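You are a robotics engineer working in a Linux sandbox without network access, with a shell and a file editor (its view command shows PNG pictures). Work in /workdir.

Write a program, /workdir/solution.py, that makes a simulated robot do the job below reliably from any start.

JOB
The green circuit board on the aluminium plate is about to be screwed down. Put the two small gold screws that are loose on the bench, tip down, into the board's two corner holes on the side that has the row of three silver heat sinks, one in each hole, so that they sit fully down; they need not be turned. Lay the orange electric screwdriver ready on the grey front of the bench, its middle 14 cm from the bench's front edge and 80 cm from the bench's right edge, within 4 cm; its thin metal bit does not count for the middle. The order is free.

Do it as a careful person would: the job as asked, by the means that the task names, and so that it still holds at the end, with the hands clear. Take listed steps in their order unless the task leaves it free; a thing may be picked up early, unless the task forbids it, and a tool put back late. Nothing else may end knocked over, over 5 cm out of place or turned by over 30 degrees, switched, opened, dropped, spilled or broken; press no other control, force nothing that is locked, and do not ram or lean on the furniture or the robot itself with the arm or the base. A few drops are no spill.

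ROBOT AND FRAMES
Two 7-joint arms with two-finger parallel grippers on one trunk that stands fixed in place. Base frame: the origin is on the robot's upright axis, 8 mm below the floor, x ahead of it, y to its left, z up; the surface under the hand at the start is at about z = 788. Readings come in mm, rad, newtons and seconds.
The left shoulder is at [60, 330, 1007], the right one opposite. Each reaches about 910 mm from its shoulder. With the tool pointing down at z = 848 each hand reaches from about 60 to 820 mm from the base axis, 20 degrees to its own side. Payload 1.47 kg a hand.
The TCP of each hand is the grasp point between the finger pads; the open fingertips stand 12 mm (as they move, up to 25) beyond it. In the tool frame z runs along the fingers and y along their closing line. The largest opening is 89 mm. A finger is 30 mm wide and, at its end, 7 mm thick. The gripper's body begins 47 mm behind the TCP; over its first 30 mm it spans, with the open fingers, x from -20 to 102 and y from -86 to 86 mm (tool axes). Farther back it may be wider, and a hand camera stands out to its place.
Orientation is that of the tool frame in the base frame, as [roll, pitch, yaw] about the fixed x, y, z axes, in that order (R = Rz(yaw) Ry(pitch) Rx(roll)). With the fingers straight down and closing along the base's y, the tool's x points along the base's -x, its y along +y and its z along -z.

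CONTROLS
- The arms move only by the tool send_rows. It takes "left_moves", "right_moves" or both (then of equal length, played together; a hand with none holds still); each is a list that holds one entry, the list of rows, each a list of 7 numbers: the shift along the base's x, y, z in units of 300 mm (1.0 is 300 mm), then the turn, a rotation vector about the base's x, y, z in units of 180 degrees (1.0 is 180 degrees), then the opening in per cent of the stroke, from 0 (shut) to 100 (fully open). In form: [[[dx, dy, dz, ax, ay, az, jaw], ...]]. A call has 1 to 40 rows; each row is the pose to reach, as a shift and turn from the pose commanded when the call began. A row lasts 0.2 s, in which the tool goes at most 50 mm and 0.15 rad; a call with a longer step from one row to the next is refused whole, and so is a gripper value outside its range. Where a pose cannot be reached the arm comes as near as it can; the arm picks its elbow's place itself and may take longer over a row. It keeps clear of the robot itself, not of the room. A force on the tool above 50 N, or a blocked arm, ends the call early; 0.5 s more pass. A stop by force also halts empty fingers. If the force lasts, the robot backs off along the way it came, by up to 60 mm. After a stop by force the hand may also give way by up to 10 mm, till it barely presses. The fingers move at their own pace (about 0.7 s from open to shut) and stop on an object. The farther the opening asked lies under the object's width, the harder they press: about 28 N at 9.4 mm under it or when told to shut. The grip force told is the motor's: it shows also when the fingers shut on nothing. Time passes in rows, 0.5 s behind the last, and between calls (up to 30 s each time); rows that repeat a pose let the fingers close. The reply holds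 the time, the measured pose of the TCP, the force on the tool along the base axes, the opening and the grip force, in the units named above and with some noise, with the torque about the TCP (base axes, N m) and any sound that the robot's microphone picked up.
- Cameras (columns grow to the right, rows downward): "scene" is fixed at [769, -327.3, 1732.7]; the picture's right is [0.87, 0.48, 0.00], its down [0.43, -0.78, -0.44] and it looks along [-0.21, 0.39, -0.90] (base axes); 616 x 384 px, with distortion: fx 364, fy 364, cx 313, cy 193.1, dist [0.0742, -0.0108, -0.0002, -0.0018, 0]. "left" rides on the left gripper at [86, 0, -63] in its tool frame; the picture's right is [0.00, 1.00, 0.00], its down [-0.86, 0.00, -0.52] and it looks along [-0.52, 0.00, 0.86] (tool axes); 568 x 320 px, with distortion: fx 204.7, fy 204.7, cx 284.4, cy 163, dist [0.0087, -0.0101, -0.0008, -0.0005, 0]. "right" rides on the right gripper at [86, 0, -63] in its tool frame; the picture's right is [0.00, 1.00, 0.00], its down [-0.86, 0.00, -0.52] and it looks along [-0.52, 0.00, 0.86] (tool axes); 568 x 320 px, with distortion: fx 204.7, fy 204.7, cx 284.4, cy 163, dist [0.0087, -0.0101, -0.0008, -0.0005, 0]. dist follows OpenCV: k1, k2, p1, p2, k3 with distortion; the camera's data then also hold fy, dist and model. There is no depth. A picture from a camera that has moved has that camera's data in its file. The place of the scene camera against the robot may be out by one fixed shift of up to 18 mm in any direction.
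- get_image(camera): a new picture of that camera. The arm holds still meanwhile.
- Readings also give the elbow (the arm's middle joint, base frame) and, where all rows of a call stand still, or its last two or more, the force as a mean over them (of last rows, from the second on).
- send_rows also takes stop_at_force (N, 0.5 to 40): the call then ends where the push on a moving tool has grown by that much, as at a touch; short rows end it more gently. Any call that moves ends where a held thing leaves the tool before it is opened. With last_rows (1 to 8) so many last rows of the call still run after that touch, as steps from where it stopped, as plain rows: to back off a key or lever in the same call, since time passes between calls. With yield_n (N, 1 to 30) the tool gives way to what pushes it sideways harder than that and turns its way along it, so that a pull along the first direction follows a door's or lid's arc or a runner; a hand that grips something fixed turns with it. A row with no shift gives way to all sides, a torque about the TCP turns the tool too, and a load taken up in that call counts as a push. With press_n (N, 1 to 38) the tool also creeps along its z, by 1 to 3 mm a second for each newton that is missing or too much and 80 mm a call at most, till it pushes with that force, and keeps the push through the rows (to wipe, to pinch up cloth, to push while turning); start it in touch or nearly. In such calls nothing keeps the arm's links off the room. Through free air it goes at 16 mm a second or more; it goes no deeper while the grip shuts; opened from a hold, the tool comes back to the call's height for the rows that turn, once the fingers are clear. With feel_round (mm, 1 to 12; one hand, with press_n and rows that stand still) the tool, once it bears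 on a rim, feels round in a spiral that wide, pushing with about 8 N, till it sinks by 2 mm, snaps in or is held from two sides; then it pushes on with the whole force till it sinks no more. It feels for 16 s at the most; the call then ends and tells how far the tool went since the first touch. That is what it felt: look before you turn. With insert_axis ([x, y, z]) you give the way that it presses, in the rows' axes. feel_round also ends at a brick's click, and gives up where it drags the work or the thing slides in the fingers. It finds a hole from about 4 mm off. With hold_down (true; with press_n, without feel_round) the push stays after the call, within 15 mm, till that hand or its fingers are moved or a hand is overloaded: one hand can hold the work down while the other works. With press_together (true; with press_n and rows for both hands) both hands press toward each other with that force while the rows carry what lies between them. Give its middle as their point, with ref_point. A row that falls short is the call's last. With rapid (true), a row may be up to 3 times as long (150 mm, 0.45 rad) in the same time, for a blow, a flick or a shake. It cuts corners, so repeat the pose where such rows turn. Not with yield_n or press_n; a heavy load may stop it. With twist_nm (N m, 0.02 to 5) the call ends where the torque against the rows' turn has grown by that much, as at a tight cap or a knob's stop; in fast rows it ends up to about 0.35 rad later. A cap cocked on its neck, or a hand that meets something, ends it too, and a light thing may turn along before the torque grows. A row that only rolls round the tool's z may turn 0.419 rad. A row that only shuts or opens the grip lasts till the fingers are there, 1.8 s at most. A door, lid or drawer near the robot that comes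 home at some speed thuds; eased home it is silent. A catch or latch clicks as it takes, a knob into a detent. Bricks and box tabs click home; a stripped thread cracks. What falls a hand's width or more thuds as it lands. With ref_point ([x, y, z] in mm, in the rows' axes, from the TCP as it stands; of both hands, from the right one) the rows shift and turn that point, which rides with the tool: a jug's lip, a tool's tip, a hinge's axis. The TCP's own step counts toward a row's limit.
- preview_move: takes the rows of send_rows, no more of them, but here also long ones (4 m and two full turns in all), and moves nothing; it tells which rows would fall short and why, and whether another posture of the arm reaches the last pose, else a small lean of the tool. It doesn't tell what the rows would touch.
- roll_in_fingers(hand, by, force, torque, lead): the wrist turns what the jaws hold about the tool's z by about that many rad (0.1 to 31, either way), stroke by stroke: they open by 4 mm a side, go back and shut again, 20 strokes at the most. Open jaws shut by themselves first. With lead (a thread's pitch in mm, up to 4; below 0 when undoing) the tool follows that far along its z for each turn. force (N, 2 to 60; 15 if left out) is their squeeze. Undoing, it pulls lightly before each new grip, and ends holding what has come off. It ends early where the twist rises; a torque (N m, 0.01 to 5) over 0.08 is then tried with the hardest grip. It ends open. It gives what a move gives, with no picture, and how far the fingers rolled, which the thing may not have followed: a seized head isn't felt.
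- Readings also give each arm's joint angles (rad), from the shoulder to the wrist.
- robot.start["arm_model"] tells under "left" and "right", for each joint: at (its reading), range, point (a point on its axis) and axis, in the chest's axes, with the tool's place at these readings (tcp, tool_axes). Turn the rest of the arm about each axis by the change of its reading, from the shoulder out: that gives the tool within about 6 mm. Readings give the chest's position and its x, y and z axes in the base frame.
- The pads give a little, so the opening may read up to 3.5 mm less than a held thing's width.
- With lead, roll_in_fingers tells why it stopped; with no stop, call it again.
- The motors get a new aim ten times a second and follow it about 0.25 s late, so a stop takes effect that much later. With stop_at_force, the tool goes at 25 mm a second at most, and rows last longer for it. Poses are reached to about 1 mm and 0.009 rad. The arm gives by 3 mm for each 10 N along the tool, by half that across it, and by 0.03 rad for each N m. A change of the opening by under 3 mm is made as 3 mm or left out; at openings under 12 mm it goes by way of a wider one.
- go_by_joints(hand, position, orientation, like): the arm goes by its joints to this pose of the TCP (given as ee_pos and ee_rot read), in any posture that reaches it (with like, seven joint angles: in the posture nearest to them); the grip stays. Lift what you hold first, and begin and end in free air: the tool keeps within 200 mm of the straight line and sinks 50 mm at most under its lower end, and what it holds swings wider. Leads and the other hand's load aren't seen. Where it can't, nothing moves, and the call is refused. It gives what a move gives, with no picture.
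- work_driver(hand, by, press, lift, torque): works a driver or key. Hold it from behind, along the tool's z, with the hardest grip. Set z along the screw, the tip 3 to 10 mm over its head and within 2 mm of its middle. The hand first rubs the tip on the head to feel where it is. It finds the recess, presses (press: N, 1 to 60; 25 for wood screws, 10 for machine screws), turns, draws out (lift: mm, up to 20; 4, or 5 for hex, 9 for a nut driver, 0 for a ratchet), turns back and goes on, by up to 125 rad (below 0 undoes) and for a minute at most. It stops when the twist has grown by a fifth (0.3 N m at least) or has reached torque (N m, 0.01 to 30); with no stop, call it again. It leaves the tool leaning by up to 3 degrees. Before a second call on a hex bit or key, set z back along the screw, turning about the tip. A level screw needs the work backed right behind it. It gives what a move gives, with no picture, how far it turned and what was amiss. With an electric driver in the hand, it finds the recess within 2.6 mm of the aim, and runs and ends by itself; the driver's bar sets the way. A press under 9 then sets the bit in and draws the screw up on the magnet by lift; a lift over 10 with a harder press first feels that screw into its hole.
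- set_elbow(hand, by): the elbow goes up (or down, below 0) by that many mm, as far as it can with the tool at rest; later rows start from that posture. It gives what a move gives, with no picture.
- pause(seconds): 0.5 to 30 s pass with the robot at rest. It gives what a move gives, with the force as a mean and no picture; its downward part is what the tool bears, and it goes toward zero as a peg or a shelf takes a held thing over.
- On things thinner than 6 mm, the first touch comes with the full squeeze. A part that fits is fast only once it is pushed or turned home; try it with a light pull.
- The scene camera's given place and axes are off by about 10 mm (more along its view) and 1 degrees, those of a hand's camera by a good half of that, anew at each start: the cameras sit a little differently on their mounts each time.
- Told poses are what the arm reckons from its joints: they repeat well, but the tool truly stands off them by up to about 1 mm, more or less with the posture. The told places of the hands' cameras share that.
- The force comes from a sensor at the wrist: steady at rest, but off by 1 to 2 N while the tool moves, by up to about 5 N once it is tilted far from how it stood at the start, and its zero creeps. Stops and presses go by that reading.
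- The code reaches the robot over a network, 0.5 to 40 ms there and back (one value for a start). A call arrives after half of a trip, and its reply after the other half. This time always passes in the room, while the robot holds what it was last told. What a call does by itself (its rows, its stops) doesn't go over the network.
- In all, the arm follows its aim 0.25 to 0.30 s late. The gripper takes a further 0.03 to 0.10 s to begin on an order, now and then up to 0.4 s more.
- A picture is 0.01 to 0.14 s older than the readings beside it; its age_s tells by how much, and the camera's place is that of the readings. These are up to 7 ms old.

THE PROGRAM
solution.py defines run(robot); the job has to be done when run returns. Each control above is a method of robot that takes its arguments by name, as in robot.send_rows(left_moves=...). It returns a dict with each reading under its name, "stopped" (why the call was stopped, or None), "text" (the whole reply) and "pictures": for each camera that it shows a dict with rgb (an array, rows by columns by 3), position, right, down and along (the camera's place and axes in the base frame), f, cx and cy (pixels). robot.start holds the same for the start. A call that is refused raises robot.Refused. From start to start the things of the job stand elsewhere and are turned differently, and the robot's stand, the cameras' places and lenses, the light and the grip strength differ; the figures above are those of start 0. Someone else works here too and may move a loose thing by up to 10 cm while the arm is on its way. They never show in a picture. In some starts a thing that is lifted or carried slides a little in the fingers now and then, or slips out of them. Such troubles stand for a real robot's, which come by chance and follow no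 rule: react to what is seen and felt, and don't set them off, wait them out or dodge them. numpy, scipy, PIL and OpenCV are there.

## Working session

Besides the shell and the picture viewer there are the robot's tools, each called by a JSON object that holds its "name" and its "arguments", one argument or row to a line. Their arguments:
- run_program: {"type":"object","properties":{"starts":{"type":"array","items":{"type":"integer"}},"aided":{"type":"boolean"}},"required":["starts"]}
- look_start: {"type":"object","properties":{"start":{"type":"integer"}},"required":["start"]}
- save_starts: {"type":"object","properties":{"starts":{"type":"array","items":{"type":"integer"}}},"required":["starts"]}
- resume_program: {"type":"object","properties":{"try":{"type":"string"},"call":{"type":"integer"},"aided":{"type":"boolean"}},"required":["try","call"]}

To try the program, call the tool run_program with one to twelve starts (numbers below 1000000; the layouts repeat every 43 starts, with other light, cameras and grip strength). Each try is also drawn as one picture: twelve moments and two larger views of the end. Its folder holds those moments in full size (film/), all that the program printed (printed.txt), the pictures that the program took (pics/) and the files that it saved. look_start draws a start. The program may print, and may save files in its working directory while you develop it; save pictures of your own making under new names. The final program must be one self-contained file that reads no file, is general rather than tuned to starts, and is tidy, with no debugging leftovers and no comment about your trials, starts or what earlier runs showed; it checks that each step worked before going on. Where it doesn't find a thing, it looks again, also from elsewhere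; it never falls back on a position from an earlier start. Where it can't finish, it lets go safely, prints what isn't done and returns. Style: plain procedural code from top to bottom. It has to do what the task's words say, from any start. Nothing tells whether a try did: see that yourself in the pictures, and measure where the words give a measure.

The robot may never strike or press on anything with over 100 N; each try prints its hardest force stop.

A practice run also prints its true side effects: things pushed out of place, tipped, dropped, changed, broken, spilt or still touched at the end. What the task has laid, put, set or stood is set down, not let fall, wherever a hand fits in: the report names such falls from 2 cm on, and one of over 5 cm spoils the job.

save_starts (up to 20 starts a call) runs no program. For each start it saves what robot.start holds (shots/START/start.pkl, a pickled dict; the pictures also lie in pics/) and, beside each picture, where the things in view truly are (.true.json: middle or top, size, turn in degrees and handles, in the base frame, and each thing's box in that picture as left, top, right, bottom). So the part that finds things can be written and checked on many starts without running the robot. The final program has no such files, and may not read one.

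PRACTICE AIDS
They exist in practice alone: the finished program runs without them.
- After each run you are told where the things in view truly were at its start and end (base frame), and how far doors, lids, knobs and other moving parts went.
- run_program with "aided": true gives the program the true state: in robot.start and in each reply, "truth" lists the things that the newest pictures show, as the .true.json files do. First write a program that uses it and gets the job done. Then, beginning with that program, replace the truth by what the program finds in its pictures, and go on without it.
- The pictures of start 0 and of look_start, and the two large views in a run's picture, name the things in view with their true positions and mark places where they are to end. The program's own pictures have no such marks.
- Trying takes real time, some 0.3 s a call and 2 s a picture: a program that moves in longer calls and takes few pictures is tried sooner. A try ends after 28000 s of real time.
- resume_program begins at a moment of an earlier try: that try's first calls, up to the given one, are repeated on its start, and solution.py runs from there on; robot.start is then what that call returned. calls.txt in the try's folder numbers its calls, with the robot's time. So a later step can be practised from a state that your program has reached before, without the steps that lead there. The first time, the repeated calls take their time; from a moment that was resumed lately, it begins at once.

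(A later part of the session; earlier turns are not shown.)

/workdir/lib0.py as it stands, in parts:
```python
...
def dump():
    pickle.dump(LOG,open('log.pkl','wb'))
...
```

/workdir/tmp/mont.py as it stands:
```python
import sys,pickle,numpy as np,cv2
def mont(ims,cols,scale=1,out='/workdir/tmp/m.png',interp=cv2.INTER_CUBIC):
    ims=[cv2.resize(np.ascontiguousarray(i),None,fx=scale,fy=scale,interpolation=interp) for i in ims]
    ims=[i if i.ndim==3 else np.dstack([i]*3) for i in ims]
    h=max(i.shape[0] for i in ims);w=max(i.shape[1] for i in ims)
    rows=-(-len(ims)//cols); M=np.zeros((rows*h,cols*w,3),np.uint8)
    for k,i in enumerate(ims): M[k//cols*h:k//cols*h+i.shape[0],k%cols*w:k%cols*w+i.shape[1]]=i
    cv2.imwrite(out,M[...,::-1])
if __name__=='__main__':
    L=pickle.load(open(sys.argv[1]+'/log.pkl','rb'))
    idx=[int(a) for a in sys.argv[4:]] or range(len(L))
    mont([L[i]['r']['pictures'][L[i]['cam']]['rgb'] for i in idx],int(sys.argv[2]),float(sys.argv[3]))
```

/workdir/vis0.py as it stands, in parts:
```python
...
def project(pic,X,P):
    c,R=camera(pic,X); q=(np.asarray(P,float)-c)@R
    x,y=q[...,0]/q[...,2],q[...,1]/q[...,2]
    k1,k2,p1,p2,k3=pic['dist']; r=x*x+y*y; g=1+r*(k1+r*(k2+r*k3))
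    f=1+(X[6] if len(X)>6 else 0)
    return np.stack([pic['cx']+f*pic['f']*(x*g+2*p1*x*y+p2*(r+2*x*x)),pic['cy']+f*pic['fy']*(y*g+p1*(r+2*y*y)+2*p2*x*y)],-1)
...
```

View /workdir/tmp/m.png

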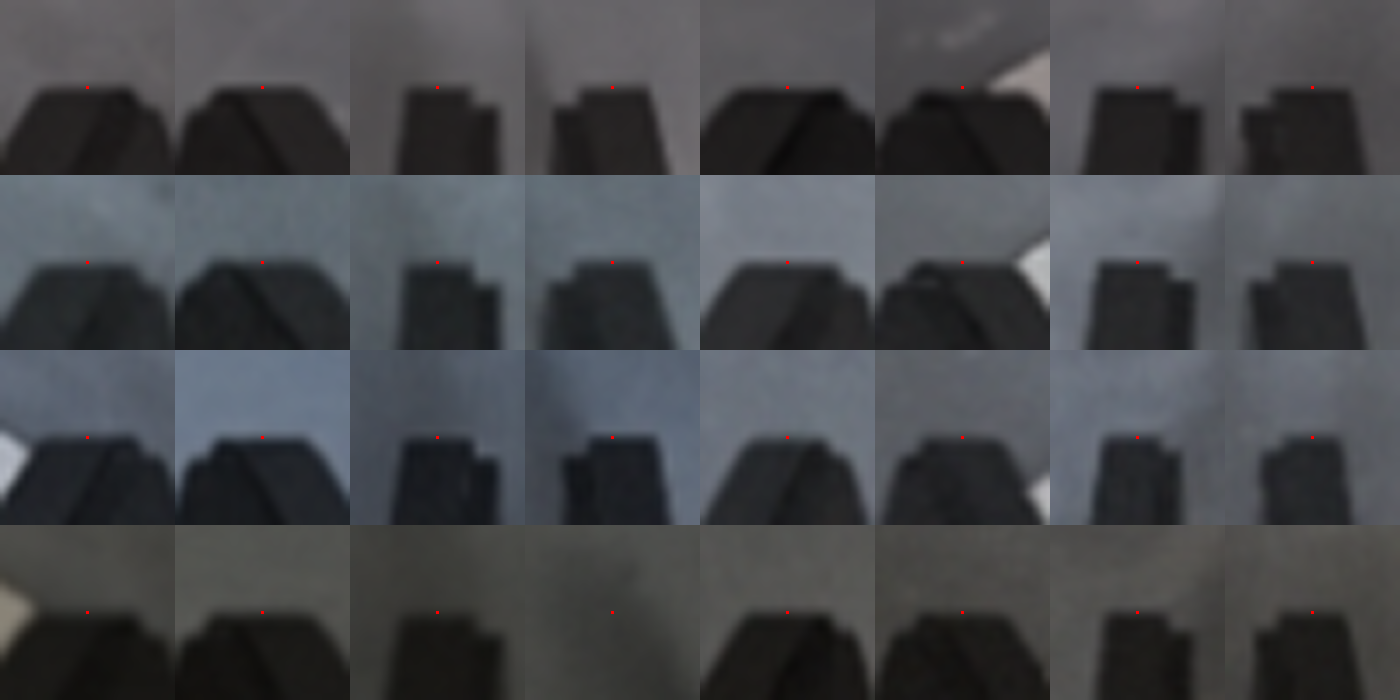

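```bash
cd /workdir; cat > tmp/a.py <<'E'
import sys; sys.path.insert(0,'tmp')
from mont import *
exec(open('lib0.py').read());exec(open('vis0.py').read())
np.set_printoptions(precision=3,suppress=True,linewidth=200)
ALL=pickle.load(open('tmp/cal.pkl','rb'))
def res1(d,G,v,usef=0,tr=1):
    s,hand,obs,pts,F=d; X=v[:7];Q=v[7:].reshape(4,3)
    r=[(project(p,X,Q[k])-uv)/(.2 if k<3 else .6) for p,k,uv in obs]
    for p,P,R,w,sg,uv in F:
        t=[G[0],sg*(w/2+G[1]),G[2]] if w>50 else [G[0],sg*(w/2+G[3]),G[4]]
        r.append((project(p,X,P+R@t)-uv)/.3)
    r.append(X/[6,6,6,.01,.01,.01,.02 if usef else 1e-5]); r.append(tr*(Q-pts)[:3].mean(0)/.7)
    return np.concatenate(r)
G=np.array([15,4.5,12,4.5,24.7]); V=[np.r_[np.zeros(7),d[3].ravel()] for d in ALL]
for it in range(3):
    H=np.zeros((5,5));g=np.zeros(5)
    for i,d in enumerate(ALL):
        s=least_squares(lambda v:res1(d,G,v),V[i],x_scale='jac',loss='cauchy',f_scale=3); V[i]=s.x
        r=res1(d,G,s.x); w=1/np.sqrt(1+(r/3)**2)
        JG=np.array([(res1(d,G+e*1e-4,s.x)-r)/1e-4 for e in np.eye(5)]).T*w[:,None]
        JV=np.array([(res1(d,G,s.x+e*1e-6)-r)/1e-6 for e in np.eye(19)]).T*w[:,None]
        A=JG-JV@np.linalg.lstsq(JV,JG,rcond=None)[0]; H+=A.T@A; g+=A.T@(r*w)
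    G=G-np.linalg.solve(H,g); print(G,np.sqrt(np.diag(np.linalg.inv(H))))
for i,d in enumerate(ALL):
    s=least_squares(lambda v:res1(d,G,v,0,0),V[i],x_scale='jac',loss='cauchy',f_scale=3)
    s2=least_squares(lambda v:res1(d,G,v,1,0),V[i],x_scale='jac',loss='cauchy',f_scale=3)
    Q=s.x[7:].reshape(4,3); n=len(d[2])*2
    print(d[0],d[1][0],len(d[2]),s.x[:3].round(1),s.x[3:6],'f',s2.x[6].round(4),'dQ',(Q-d[3])[:3].mean(0).round(1),(Q-d[3])[3].round(1),'L',np.linalg.norm(Q[0]-Q[1]).round(2),'dz',(Q[0,2]-Q[1,2]).round(2),'rms',(s.fun[:n].std()*.2).round(2),(s.fun[n:n+8]*.3).round(1))
E
python3 tmp/a.py
```

```text
[15.07   4.681 12.437  4.527 25.244] [1.963 1.311 2.059 0.302 2.402]
[16.784  3.459 10.49   4.262 23.047] [1.315 0.886 1.401 0.204 1.633]
[17.091  3.232 10.112  4.214 22.622] [1.298 0.876 1.383 0.202 1.614]
0 l 13 [-1.9  2.9  3.7] [-0.008  0.     0.012] f -0.0114 dQ [-0.3  0.3  2.2] [ 2.315e+13  3.400e+13 -3.394e+14] L 166.46 dz -2.26 rms 4.61 [ 0.   0.3 -0.1  0.3  0.1 -0.3 -0.  -0.5]
0 r 2 [-1.4 -1.1 15.3] [0.    0.013 0.001] f 0.0135 dQ [-4352.9  2238.3  2642.2] [-1.3  0.6 -2.1] L 16911.3 dz 8027.0 rms 0.0 [ 0.1  0.   0.2  0.   0.1 -0.1 -0.6  0.1]
1 l 14 [ 3.6  0.9 -5.7] [ 0.003  0.01  -0.001] f 0.0092 dQ [0.2 0.5 0.7] [ 0.7  1.7 -5.1] L 167.32 dz 1.66 rms 0.14 [-0.2 -0.1 -0.  -0.   0.2 -0.1 15.1 10.3]
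1 r 11 [ 5.5 -2.5  4.9] [-0.018  0.002  0.004] f -0.0023 dQ [ 2.1 -0.7  3.2] [ 0.  -2.7 -2.5] L 169.16 dz -0.44 rms 0.37 [-61.1   0.2 -48.    0.   -0.1  -5.9   0.1  -6.5]
2 l 12 [ -1.6   1.7 -16.6] [ 0.016 -0.004  0.007] f -0.0026 dQ [ 0.7 -0.4  0.4] [ 1.   0.4 -3. ] L 167.14 dz -2.49 rms 0.11 [-0.2  0.2 -0.2 -0.   0.2 -0.   0.3 -0.1]
2 r 8 [-5.2 -2.   8.2] [-0.011 -0.008  0.002] f -0.0036 dQ [-35.4 -33.5  41.7] [-1.5 -0.7 -3.1] L 174.55 dz 123.44 rms 0.05 [ 0.1 -0.1  0.1 -0.5 -0.6  0.2  0.1  0.5]
3 l 10 [-6.8  9.5  8.6] [ 0.011 -0.008 -0.004] f 0.0134 dQ [-0.7 -0.1  1.7] [ 0.3  0.1 -4.6] L 166.95 dz -1.69 rms 0.13 [-0.2 -0.  -0.1  0.1  0.8  0.1 -0.2 -0.2]
3 r 5 [-4.7  0.   9.7] [ 0.003  0.009 -0.018] f 0.0031 dQ [  8388.3 -16086.4 -40342. ] [-0.8 -0.1 -2.9] L 126578.21 dz -113877.91 rms 0.08 [ 0.2 -0.   0.2 -0.1 -0.3 -0.  -0.2  0.1]
4 l 13 [  2.8  -0.5 -20. ] [ 0.003  0.003 -0.006] f -0.0056 dQ [ 0.9 -0.4  0.8] [ 0.5  0.5 -4.8] L 168.15 dz -0.35 rms 0.13 [-0.3 -0.4 -0.4  0.2  0.4  0.   0.5  0.1]
4 r 5 [ 2.9 -6.3 -7.4] [ 0.005  0.    -0.001] f -0.0015 dQ [-1112556.5  -791281.3   919723. ] [-1.3 -0.1 -1.7] L 1467697.17 dz -595416.47 rms 0.02 [ -0.    0.1 -53.    8.3   0.2  -0.1  -0.1  -0.1]
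5 l 12 [-1.2  0.6 -7. ] [-0.002  0.001  0.01 ] f 0.0497 dQ [ 0.1 -0.   0.1] [-1.1 -2.9  2. ] L 164.39 dz 0.2 rms 1.32 [-0.3  0.1 -0.2 -0.6  0.2  0.2  0.3  0.1]
5 r 14 [ 0.5 -3.4 -0.7] [ 0.003 -0.001 -0.007] f 0.0092 dQ [ 0.2 -1.2 -0.6] [-1.3 -1.2 -4.5] L 167.7 dz -1.01 rms 0.2 [-0.4 -0.2 -0.5  0.1  0.5 -0.1  0.6  0.1]
6 l 11 [ 0.5 -1.6  5.3] [-0.016  0.003  0.004] f 0.0085 dQ [1.9 0.8 2.7] [ 1.6  2.1 -6.1] L 166.04 dz -1.2 rms 0.2 [-0.1 -0.4 -0.  -0.2 -0.5  0.4  0.9  0.2]
6 r 12 [ -0.1  -2.4 -10.6] [ 0.003  0.007 -0.008] f 0.0074 dQ [-0.6 -0.8 -1.2] [-2.5 -0.8 -3.2] L 167.18 dz 0.58 rms 0.26 [ 0.1  0.2  0.3  0.8 -0.4 -0.5 -0.1 -0.2]
7 l 13 [ 4.5  2.4 -4.3] [ 0.012 -0.025  0.001] f -0.0354 dQ [-2.9 -1.4  2.2] [-0.3  0.6 -5.9] L 164.6 dz -7.05 rms 0.35 [ 0.  -0.9 -0.4  0.9  0.1 -0.1  0.3  0.1]
7 r 12 [-1.7  1.1  6.6] [-0.007  0.006  0.007] f 0.0135 dQ [ 0.3 -0.8  1. ] [-1.1 -0.8 -2.3] L 167.03 dz -0.12 rms 0.29 [ 0.1  0.5 -0.   0.   0.1 -0.4 -0.1 -0.3]
8 l 11 [ 4.6 -0.1  6.8] [-0.001 -0.009  0.008] f -0.0006 dQ [ 1.4 -2.9 -1.7] [-0.1 -1.  -0.9] L 172.32 dz 4.84 rms 0.75 [-0.3  0.  -0.2 -0.1  1.1  0.2  0.2 -0.1]
8 r 13 [ 3.   1.9 -1.3] [ 0.004  0.003 -0.006] f 0.0235 dQ [-0.3 -1.3  1.7] [-1.6 -0.3 -3.3] L 167.16 dz -1.46 rms 1.0 [-0.2 -0.1 -0.1 -0.2  0.8  0.2 -0.1  0. ]
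9 l 4 [ 2.6 -2.1 12.8] [-0.012 -0.008  0.004] f 0.0032 dQ [-201.2  568.4  833.3] [ 1.1  0.4 -1.8] L 3053.4 dz -1807.76 rms 0.09 [-0.3 -0.3 -0.1 -0.2  0.5  0.6 17.5 13.1]
9 r 14 [-3.4  4.4 -2.2] [ 0.     0.01  -0.001] f -0.0058 dQ [0.3 0.  1.4] [-0.5 -0.3 -1.2] L 167.25 dz 0.22 rms 0.23 [ 0.2 -0.   0.1 -0.4 -0.2  0.3 -0.1 -0.1]
10 l 14 [6.1 8.4 0.8] [ 0.004 -0.011  0.019] f -0.0003 dQ [ 0.6  0.3 -0.7] [ 0.3  0.9 -1.6] L 168.27 dz 0.31 rms 1.49 [ 0.1  0.4  0.  -3.3 -0.2 -0.2 12.1  4.4]
10 r 14 [ 2.7  2.7 -4.4] [ 0.002 -0.014  0.003] f -0.0033 dQ [ 5.2 -0.5 -0.9] [ 0.2 -0.7 -4.2] L 171.12 dz -2.74 rms 1.5 [ 0.2  0.   0.5  0.4 -3.5 -0.7 -0.5  0.1]
11 l 14 [ 4.  -0.4  2.9] [ 0.005 -0.036  0.006] f -0.0212 dQ [-1.2 -1.9  0.1] [-0.1  0.1 -4.2] L 167.4 dz -5.06 rms 0.59 [ 0.4 -0.1 -0.  -0.1 -0.6  0.1  0.1  0. ]
11 r 10 [ -0.4  -0.5 -14.4] [0.003 0.018 0.012] f -0.0135 dQ [-0.9  0.7  1.9] [-1.1 -0.2 -4.6] L 164.79 dz 3.36 rms 0.4 [ 0.1  0.  -0.2  0.6 -0.1 -0.5  0.2 -0.1]
```

```bash
cd /workdir; mkdir -p src; cat > src/a_head.py <<'E'
"""Put the two loose screws into the board's corner holes and lay the electric driver ready.

Lengths are in mm and angles in rad, in the base frame unless a name or comment says otherwise.
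"""
from types import SimpleNamespace

import cv2
import numpy as np
from scipy import ndimage
from scipy.optimize import least_squares
from scipy.spatial.transform import Rotation
from scipy.stats import siegelslopes

# The robot
SIDE = {"left": 1, "right": -1}
UP = np.array([0.0, 0.0, 1.0])
ELBOW_OUT = [1.9, -0.75, -1.5, 2.0, -0.8, 1.2, -2.2]  # leaves the wrist room to turn
REACH = 705.0            # level distance from the shoulder with the tool upright
WRIST_TO_TIPS = 272.0
OPEN, NARROW, SHUT = 100, 15, 0
TIPS = 24.7              # fingertips beyond the TCP when nearly shut
TIPS_OPEN = 12.0
ROUGH_BENCH_Z = 785.0    # only for aiming the first pictures

# The things
HOLE_SPAN = 167.0        # between the two corner holes; a third lies midway
BOARD_HEIGHT = 11.0      # the board's top over the bench
SINK_HEIGHT = 56.0       # the heat sinks' tops over the board
DRIVER_RADIUS = 22.0
ORANGE_TO_MIDDLE = 41.0  # from the middle of the orange housing to that of the whole driver
FROM_FRONT, FROM_RIGHT = 140.0, 800.0

E
cat > src/b_vision.py <<'E'

# ---------------------------------------------------------------- camera geometry
# A picture carries "fix": the shift and turn from the camera's told pose to its true one.

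def heading(yaw):
    return np.array([np.cos(yaw), np.sin(yaw), 0.0])


def level_axes(yaw):
    return Rotation.from_euler("z", yaw).as_matrix()


def camera_pose(pic):
    axes = np.column_stack([pic["right"], pic["down"], pic["along"]])
    fix = pic["fix"]
    return pic["position"] + axes @ fix[:3], axes @ Rotation.from_rotvec(fix[3:]).as_matrix()


def project(pic, points):
    """Pixels of base-frame points; far outside the picture where the lens can't see them."""
    centre, axes = camera_pose(pic)
    local = (np.asarray(points, float) - centre) @ axes
    depth = np.maximum(local[..., 2], 1e-3)
    x, y = local[..., 0] / depth, local[..., 1] / depth
    k1, k2, p1, p2, k3 = pic["dist"]
    r2 = x * x + y * y
    gain = 1 + r2 * (k1 + r2 * (k2 + r2 * k3))
    u = pic["cx"] + pic["f"] * (x * gain + 2 * p1 * x * y + p2 * (r2 + 2 * x * x))
    v = pic["cy"] + pic["fy"] * (y * gain + p1 * (r2 + 2 * y * y) + 2 * p2 * x * y)
    return np.where((r2 < 3.5)[..., None], np.stack([u, v], -1), -1000.0)


def on_plane(pic, pixels, point, normal=UP):
    """Where the rays through the pixels meet a plane."""
    centre, axes = camera_pose(pic)
    matrix = np.array([[pic["f"], 0, pic["cx"]], [0, pic["fy"], pic["cy"]], [0, 0, 1]])
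    pixels = np.asarray(pixels, float)
    flat = cv2.undistortPoints(pixels.reshape(-1, 1, 2), matrix, np.array(pic["dist"], float))
    rays = np.insert(flat.reshape(pixels.shape), 2, 1.0, axis=-1) @ axes.T
    return centre + rays * ((point - centre) @ normal / (rays @ normal))[..., None]


def plan_view(pic, centre, yaw, half_x, half_y, step):
    """The picture laid on a level plane: colours, base-frame points and their pixels."""
    xs = np.arange(-round(half_x / step), round(half_x / step) + 1) * step
    ys = np.arange(-round(half_y / step), round(half_y / step) + 1) * step
    grid = np.stack(np.broadcast_arrays(xs[:, None], ys[None, :], 0.0), -1)
    points = centre + grid @ level_axes(yaw).T
    pixels = project(pic, points).astype(np.float32)
    return cv2.remap(pic["colour"], pixels, None, cv2.INTER_CUBIC).clip(0), points, pixels


def log_ratio(colour, a, b):
    return np.log((colour[..., a] + 8) / (colour[..., b] + 8))


def blobs(mask):
    """The connected parts of a mask as index pairs, largest first."""
    labels, _ = ndimage.label(mask, np.ones((3, 3)))
    return sorted(ndimage.value_indices(labels, ignore_value=0).values(), key=lambda b: -len(b[0]))


def morph(mask, operation, size):
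    disc = cv2.getStructuringElement(cv2.MORPH_ELLIPSE, (size, size))
    return cv2.morphologyEx(mask.astype(np.uint8), operation, disc) > 0


# ---------------------------------------------------------------- finding things in a picture

def grey_balance(pic):
    """Channel gains that make the bench front, which fills the picture's top, neutral."""
    grey = np.median(pic["rgb"][:120, 150:-150].reshape(-1, 3), axis=0)
    return (grey.mean() / grey).astype(np.float32)


def see_fingertips(pic):
    """The pixel in the middle of each finger's near end edge, against the plain bench."""
    grey = pic["colour"].mean(2)
    top, left = 155, 120
    window = grey[top:245, left:-left]
    dark, light = np.percentile(window, 2), np.median(window)
    parts = [b for b in blobs(window < dark + 0.4 * (light - dark)) if b[0].max() == len(window) - 1]
    tips = []
    for rows, cols in parts[:2]:
        row, col = top + rows.min(), left + round(cols[rows <= rows.min() + 1].mean())
        strip = grey[row - 5:row + 5, col - 2:col + 3].mean(1)
        light, dark = strip[:2].mean(), strip[-2:].mean()
        if light - dark < 10:
            return None
        v = row + 4.5 - ((light - strip) / (light - dark)).sum()
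        line = cv2.getRectSubPix(grey, (21, 1), (float(col), float(v + 1.2)))[0]
        weight = np.clip((light - line) / (light - dark) - 0.25, 1e-6, 0.5)
        tips.append((col + np.average(np.arange(-10, 11), weights=weight), v))
    return np.array(sorted(tips)) if len(tips) == 2 else None


def see_board(pic, z):
    """Roughly the middle of the near edge of the largest circuit-board green patch."""
    colour, points, _ = plan_view(pic, [*(pic["position"][:2] + [200, 0]), z], 0, 260, 450, 2)
    green = (log_ratio(colour, 1, 0) > 0.65) & (log_ratio(colour, 1, 2) > 0.3)
    for part in blobs(morph(green, cv2.MORPH_DILATE, 19)):
        patch = points[part][green[part]]
        edge = patch[patch[:, 0] < np.percentile(patch[:, 0], 2) + 30]
        low, high = np.percentile(edge[:, 1], [1, 99])
        if len(patch) > 250 and 130 < high - low < 240:
            return np.array([np.median(edge[:, 0]), (low + high) / 2, z])
    return None


def ring_match(colour, step):
    """How much each place of a plan view looks like a hole in its bright solder ring."""
    reach = round(4.8 / step)
    radius = np.hypot(*np.mgrid[-reach:reach + 1, -reach:reach + 1]) * step
    ring = cv2.GaussianBlur(((radius > 2) & (radius < 4)).astype(np.float32), (0, 0), 0.5 / step)
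    score = cv2.matchTemplate(colour[..., 0].copy(), ring, cv2.TM_CCOEFF_NORMED,
                              mask=(radius < 4.8).astype(np.float32))
    return np.pad(np.where(np.abs(score) <= 1, score, 0), reach)


def see_hole_row(pic, near):
    """The left, middle and right hole along the board's near edge."""
    step = 0.5
    colour, points, _ = plan_view(pic, near, 0, 70, 150, step)
    score = ring_match(colour, step)
    green = cv2.blur((log_ratio(colour, 1, 0) > 0.4).astype(np.float32), (31, 31))
    peaks = (score == ndimage.maximum_filter(score, 13)) & (score > 0.55) & (green > 0.15)
    places, scores = points[peaks], score[peaks]
    best, row = 0, None
    for i, j in np.argwhere(places[:, None, 1] - places[None, :, 1] > 0.7 * HOLE_SPAN):
        off_middle = np.linalg.norm(places - (places[i] + places[j]) / 2, axis=1)
        trio = [i, off_middle.argmin(), j]
        span = np.linalg.norm(places[i] - places[j])
        if abs(span / HOLE_SPAN - 1) < 0.2 and off_middle.min() < 2.5 and scores[trio].sum() > best:
            best, row = scores[trio].sum(), places[trio]
    return row


def see_hole(pic, near, within):
    """The exact pixel of a hole that lies within some mm of a point."""
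    step = 0.1
    colour, points, pixels = plan_view(pic, near, 0, within + 4.8, within + 4.8, step)
    score = ring_match(colour, step)
    best = np.unravel_index(score.argmax(), score.shape)
    if score[best] < 0.7 or np.abs(points[best] - near).max() > within - step:
        return None
    return pixels[best].astype(float)


def goldness(pic):
    """How much yellower each pixel is than its surroundings."""
    warm = log_ratio(pic["colour"], 0, 2)
    coded = np.clip(warm * 60 + 128, 0, 255).astype(np.uint8)
    return warm - (cv2.medianBlur(coded, 61) - 127.5) / 60


def see_screws(pic, z):
    """Small gold things that stand alone on a plain ground: (point, pixels) of each."""
    gold = goldness(pic)
    height, width = gold.shape
    tinted = np.abs(log_ratio(pic["colour"], 0, 2)) > 0.55
    found = []
    for rows, cols in blobs(gold > 0.2):
        peak = np.percentile(gold[rows, cols], 90)
        if not 6 <= len(rows) < 1500 or peak < 0.35:
            continue
        if min(rows.min(), cols.min()) < 2 or rows.max() > height - 3 or cols.max() > width - 3:
            continue
        core = gold[rows, cols] > 0.45 * peak
        pixels = np.column_stack([cols[core], rows[core]])
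        middle = pixels.mean(0)
        point = on_plane(pic, middle, z * UP)
        centre, axes = camera_pose(pic)
        mm = (point - centre) @ axes[:, 2] / pic["f"]
        red, green, blue = pic["colour"][rows[core], cols[core]].mean(0)
        if not 0 < mm < 2 or not 15 < core.sum() * mm * mm < 130 or green - blue < 0.35 * (red - blue):
            continue
        away = np.hypot(*(np.mgrid[:height, :width] - middle[::-1, None, None])) * mm
        around = (away > 12) & (away < 22)
        if (gold[around] > 0.2).mean() < 0.04 and tinted[around].mean() < 0.15:
            found.append((point, pixels))
    return found


def see_driver(pic, bench_z):
    """The driver's middle and the yaw in which its bit points."""
    step = 1.5
    centre, axes = camera_pose(pic)
    under = np.array([*(centre + 200 * axes[:, 2])[:2], bench_z + DRIVER_RADIUS])
    colour, points, _ = plan_view(pic, under, 0, 400, 400, step)
    redness = log_ratio(colour, 0, 1)
    orange = (redness > 0.5) & (log_ratio(colour, 1, 2) > 0.15)
    housing = morph(ndimage.binary_fill_holes(morph(orange, cv2.MORPH_CLOSE, 3)), cv2.MORPH_OPEN, 11)
    for part in blobs(housing):
        patch = points[part]
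        if len(patch) * step * step < 3500:
            break
        along = np.append(np.linalg.eigh(np.cov(patch[:, :2].T))[1][:, 1], 0)
        frame = np.column_stack([along, np.cross(UP, along), UP])
        low, high = np.percentile(patch @ frame, [0.5, 99.5], axis=0)
        length, width, _ = high - low
        if not (110 < length < 160 and 35 < width < 70):
            continue
        middle = frame @ (low + high) / 2
        ahead, aside, _ = ((points[redness > 0.3] - middle) @ frame).T
        grip_rings = (np.abs(aside) < 20) & (np.abs(np.abs(ahead) - length / 2 - 50) < 35)
        vote = np.sign(ahead[grip_rings]).sum()
        if abs(vote) * step * step > 60:
            along = along * np.sign(vote)
            return middle + ORANGE_TO_MIDDLE * along, np.arctan2(along[1], along[0])
    return None


def see_bench_corner(pics, bench_z):
    """The front right corner and the yaw of the bench, from the blue-green sheet that ends there."""
    step = 3
    sheet, seen = False, False
    for pic in pics:
        colour, points, pixels = plan_view(pic, [400, -600, bench_z], 0, 400, 750, step)
        u, v = pixels[..., 0], pixels[..., 1]
        beside_fingers = (v < 185) | (np.abs(u - pic["cx"]) > 220)
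        clear = (u > 2) & (u < pic["rgb"].shape[1] - 3) & (v > 2) & (v < 280) & beside_fingers
        smooth = cv2.blur(colour, (3, 3))
        teal = ((log_ratio(smooth, 1, 0) > 0.1) & (log_ratio(smooth, 2, 0) > 0.1)
                & (np.abs(log_ratio(smooth, 2, 1)) < 0.14))
        sheet, seen = sheet | (teal & clear), seen | clear
    parts = blobs(morph(morph(sheet, cv2.MORPH_CLOSE, 5), cv2.MORPH_OPEN, 9))
    if not parts:
        return None
    rows, cols = parts[0]
    seen = morph(seen, cv2.MORPH_ERODE, 11)
    front = [(rows[cols == c].min(), c) for c in np.unique(cols)]
    right = [(r, cols[rows == r].min()) for r in np.unique(rows)]
    front, right = (np.array([points[cell] for cell in edge if seen[cell]]) for edge in (front, right))
    if len(front) * step < 400 or len(right) * step < 150:
        return None
    yaw = -np.arctan(siegelslopes(front[:, 0], front[:, 1])[0])
    depth, side = (front @ level_axes(yaw))[:, 0], (right @ level_axes(yaw))[:, 1]
    corner = np.array([np.median(depth), np.median(side), bench_z])
    if (np.abs(depth - corner[0]) < 10).sum() * step < 350 or (np.abs(side - corner[1]) < 12).sum() * step < 150:
        return None
    return level_axes(yaw) @ corner, yaw

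E
cat > tmp/common.py <<'E'
import sys,glob,json; sys.path.insert(0,'/workdir/tmp')
from mont import *
for f in sorted(glob.glob('/workdir/src/[a-y]_*.py')): exec(compile(open(f).read(),f,'exec'))
np.set_printoptions(precision=3,suppress=True,linewidth=200)
def truth(r,name): return [t for t in r['truth'] if t['name']==name]
def prep(p,wb=None,fix=None):
    p=dict(p); p['fix']=np.zeros(6) if fix is None else fix; p['colour']=p['rgb']*(np.ones(3,np.float32) if wb is None else wb); return p
E
cat > tmp/a.py <<'E'
exec(open('tmp/common.py').read())
import time
ALL=[]
for s in range(12):
    L=pickle.load(open(f'runs/006_start{s}/log.pkl','rb'))
    r=L[0]['r']
    hl=np.array(truth(r,'near left screw hole')[0]['top']); hr=np.array(truth(r,'near right screw hole')[0]['top'])
    o=np.array(truth(r,'grey bench front')[0]['top']); dt=truth(L[15]['r'],'electric screwdriver')[0]
    d=hr-o; yaw=np.arctan2(d[1],d[0])-np.arctan2(-231,239); B=level_axes(yaw)
    SC=np.array([o+B@[40,30,3],o+B@[40,-140,3]]); H=np.array([hl,(hl+hr)/2,hr])+[0,0,1.5]
    for hand,i0 in (('left',0),('right',7)):
        raw=[l['r']['pictures'][hand] for l in L[i0:i0+7]]
        wb=grey_balance(raw[0]); fix=np.zeros(6); pics=[prep(p,wb,fix) for p in raw]
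        b=see_board(pics[0],796); sc=see_screws(pics[0],788)
        out=f"{s} {hand[0]} board {None if b is None else (b-H[1]).round()[:2]} screws {[round(np.linalg.norm((SC-p)[:,:2],axis=1).min()) for p,_ in sc]}"
        F=[]
        for i in (5,6):
            l=L[i0+i]['last'];P=np.array(l[hand+'_ee_pos']);R=Rotation.from_euler('xyz',l[hand+'_ee_rot']).as_matrix();w=l[hand+'_width']
            t=see_fingertips(pics[i])
            if t is not None: F.append((pics[i],P,R,w,t))
        def res(x):
            fix[:3]=x
            return np.concatenate([(project(p,P+np.array([[15,sg*(w/2+4.5),12 if w>50 else 24.7] for sg in(-1,1)])@R.T)-t).ravel() for p,P,R,w,t in F])
        q=least_squares(res,np.zeros(3)); e=np.abs(res(q.x)).max(); out+=f' fing {e:.1f}'
        if e>2: fix[:]=0
        rows_=[see_hole_row(pics[i],H[1]+[10,10,dz]) for i,dz in ((1,12),(1,-12),(1,0),(2,0),(3,0))]
        out+=f" rows {[None if r is None else round(np.abs(r-H)[:,:2].max()) for r in rows_]} close {[len(see_screws(pics[i],o[2]+3)) for i in (5,6)]}"
        if e<2: ALL.append((s,hand,[raw[i] for i in range(7)],wb,fix.copy(),H,SC[i0//7],[f[1:] for f in F]))
        if hand=='right':
            for i in (14,15,16,17):
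                dd=see_driver(prep(L[i]['r']['pictures'][hand],wb,fix),o[2])
                out+=' -' if dd is None else f" {((dd[0]-dt['centre'])@level_axes(dd[1])).round()[:2]} {np.degrees(dd[1])-180-dt['yaw']:.0f}"
        print(out)
pickle.dump(ALL,open('tmp/cal.pkl','wb'))
E
time python3 tmp/a.py
```

```text
0 l board [ 3. -4.] screws [6, 7] fing 1.2 rows [10, 12, 2, 5, 2] close [1, 1]
0 r board [16.  0.] screws [4, 14] fing 0.7 rows [10, 10, 1, 2, 2] close [2, 1] - [4. 4.] -1 [-3.  3.] -0 [-15.   3.] -1
1 l board [ 5. -5.] screws [3, 6] fing 2.1 rows [11, 12, 6, 4, 6] close [1, 1]
1 r board [  8. -15.] screws [11, 6] fing 0.2 rows [12, 9, 4, 2, 4] close [1, 1] - [ 2. 22.] 15 [-1. -8.] -11 [-14.   2.] -3
2 l board [8. 6.] screws [12, 11] fing 0.4 rows [8, 14, 3, 2, 4] close [1, 1]
2 r board [6. 1.] screws [7, 9] fing 0.7 rows [13, 9, 4, 3, 4] close [1, 1] - - [-2.  4.] 1 [-14.   3.] -0
3 l board [ 4. -0.] screws [16, 14] fing 0.8 rows [10, 10, 1, 1, 2] close [1, 1]
3 r board [14. -3.] screws [22, 11] fing 1.8 rows [12, 15, 4, 4, 4] close [1, 1] - - [-2.  1.] 0 [-12.   3.] 1
4 l board None screws [5, 11] fing 0.6 rows [10, 12, 1, 0, 1] close [1, 1]
4 r board None screws [5, 10] fing 0.1 rows [10, 12, 2, 2, 2] close [1, 1] [ 6. -2.] -4 [-4.  4.] 6 [-4. -6.] -9 [-16.   3.] -1
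5 l board [-9. -0.] screws [3, 11] fing 1.0 rows [12, 12, 2, 1, 2] close [1, 1]
5 r board [-2. -2.] screws [1, 8] fing 0.1 rows [12, 10, 2, 2, 2] close [1, 1] - [ 8. -0.] -3 [-5.  3.] -0 [-16.   3.] -0
6 l board [4. 1.] screws [5, 3] fing 1.1 rows [9, 14, 2, 3, 3] close [1, 1]
6 r board [ 3. -3.] screws [5, 11, 308] fing 0.1 rows [14, 8, 3, 2, 4] close [1, 1] - [269. 125.] 3 [-3.  3.] -0 [-12.   4.] -0
7 l board [ 2. -7.] screws [6, 15] fing 0.8 rows [10, 10, 0, 2, 2] close [1, 1]
7 r board [-1.  0.] screws [8, 7] fing 0.8 rows [12, 9, 3, 4, 3] close [1, 1] - [333.  36.] -53 - [-10.   2.] -1
8 l board [ 9. -6.] screws [7, 4] fing 1.1 rows [11, 11, 2, 2, 3] close [1, 1]
8 r board [ 1. -1.] screws [4, 4] fing 0.1 rows [10, 12, 3, 4, 4] close [2, 1] - [2. 3.] 0 [-3.  3.] 0 [-11.   4.] -0
9 l board [ 4. -7.] screws [7, 6] fing 1.5 rows [10, 12, 2, 2, 2] close [1, 1]
9 r board [-15.  -4.] screws [11, 11] fing 0.5 rows [10, 10, 2, 2, 2] close [2, 1] [10. -1.] 1 [ 9. -2.] -3 [-5.  3.] -1 [-13.   3.] -1
10 l board [-16.  -6.] screws [17, 13] fing 1.9 rows [8, 14, 3, 2, 3] close [1, 1]
10 r board [-9. -6.] screws [6, 11] fing 0.8 rows [8, 14, 4, 4, 3] close [2, 1] - - [-3. -8.] -10 [-9.  4.] -3
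11 l board [2. 6.] screws [4, 3] fing 1.0 rows [11, 10, 2, 1, 4] close [1, 1]
11 r board None screws [4, 8] fing 1.8 rows [12, 12, 2, 4, 2] close [3, 1] - [-9.  5.] 9 [-5.  3.] -1 [-15.   3.] 0
real	0m7.847s
user	0m7.353s
sys	0m0.997s
```

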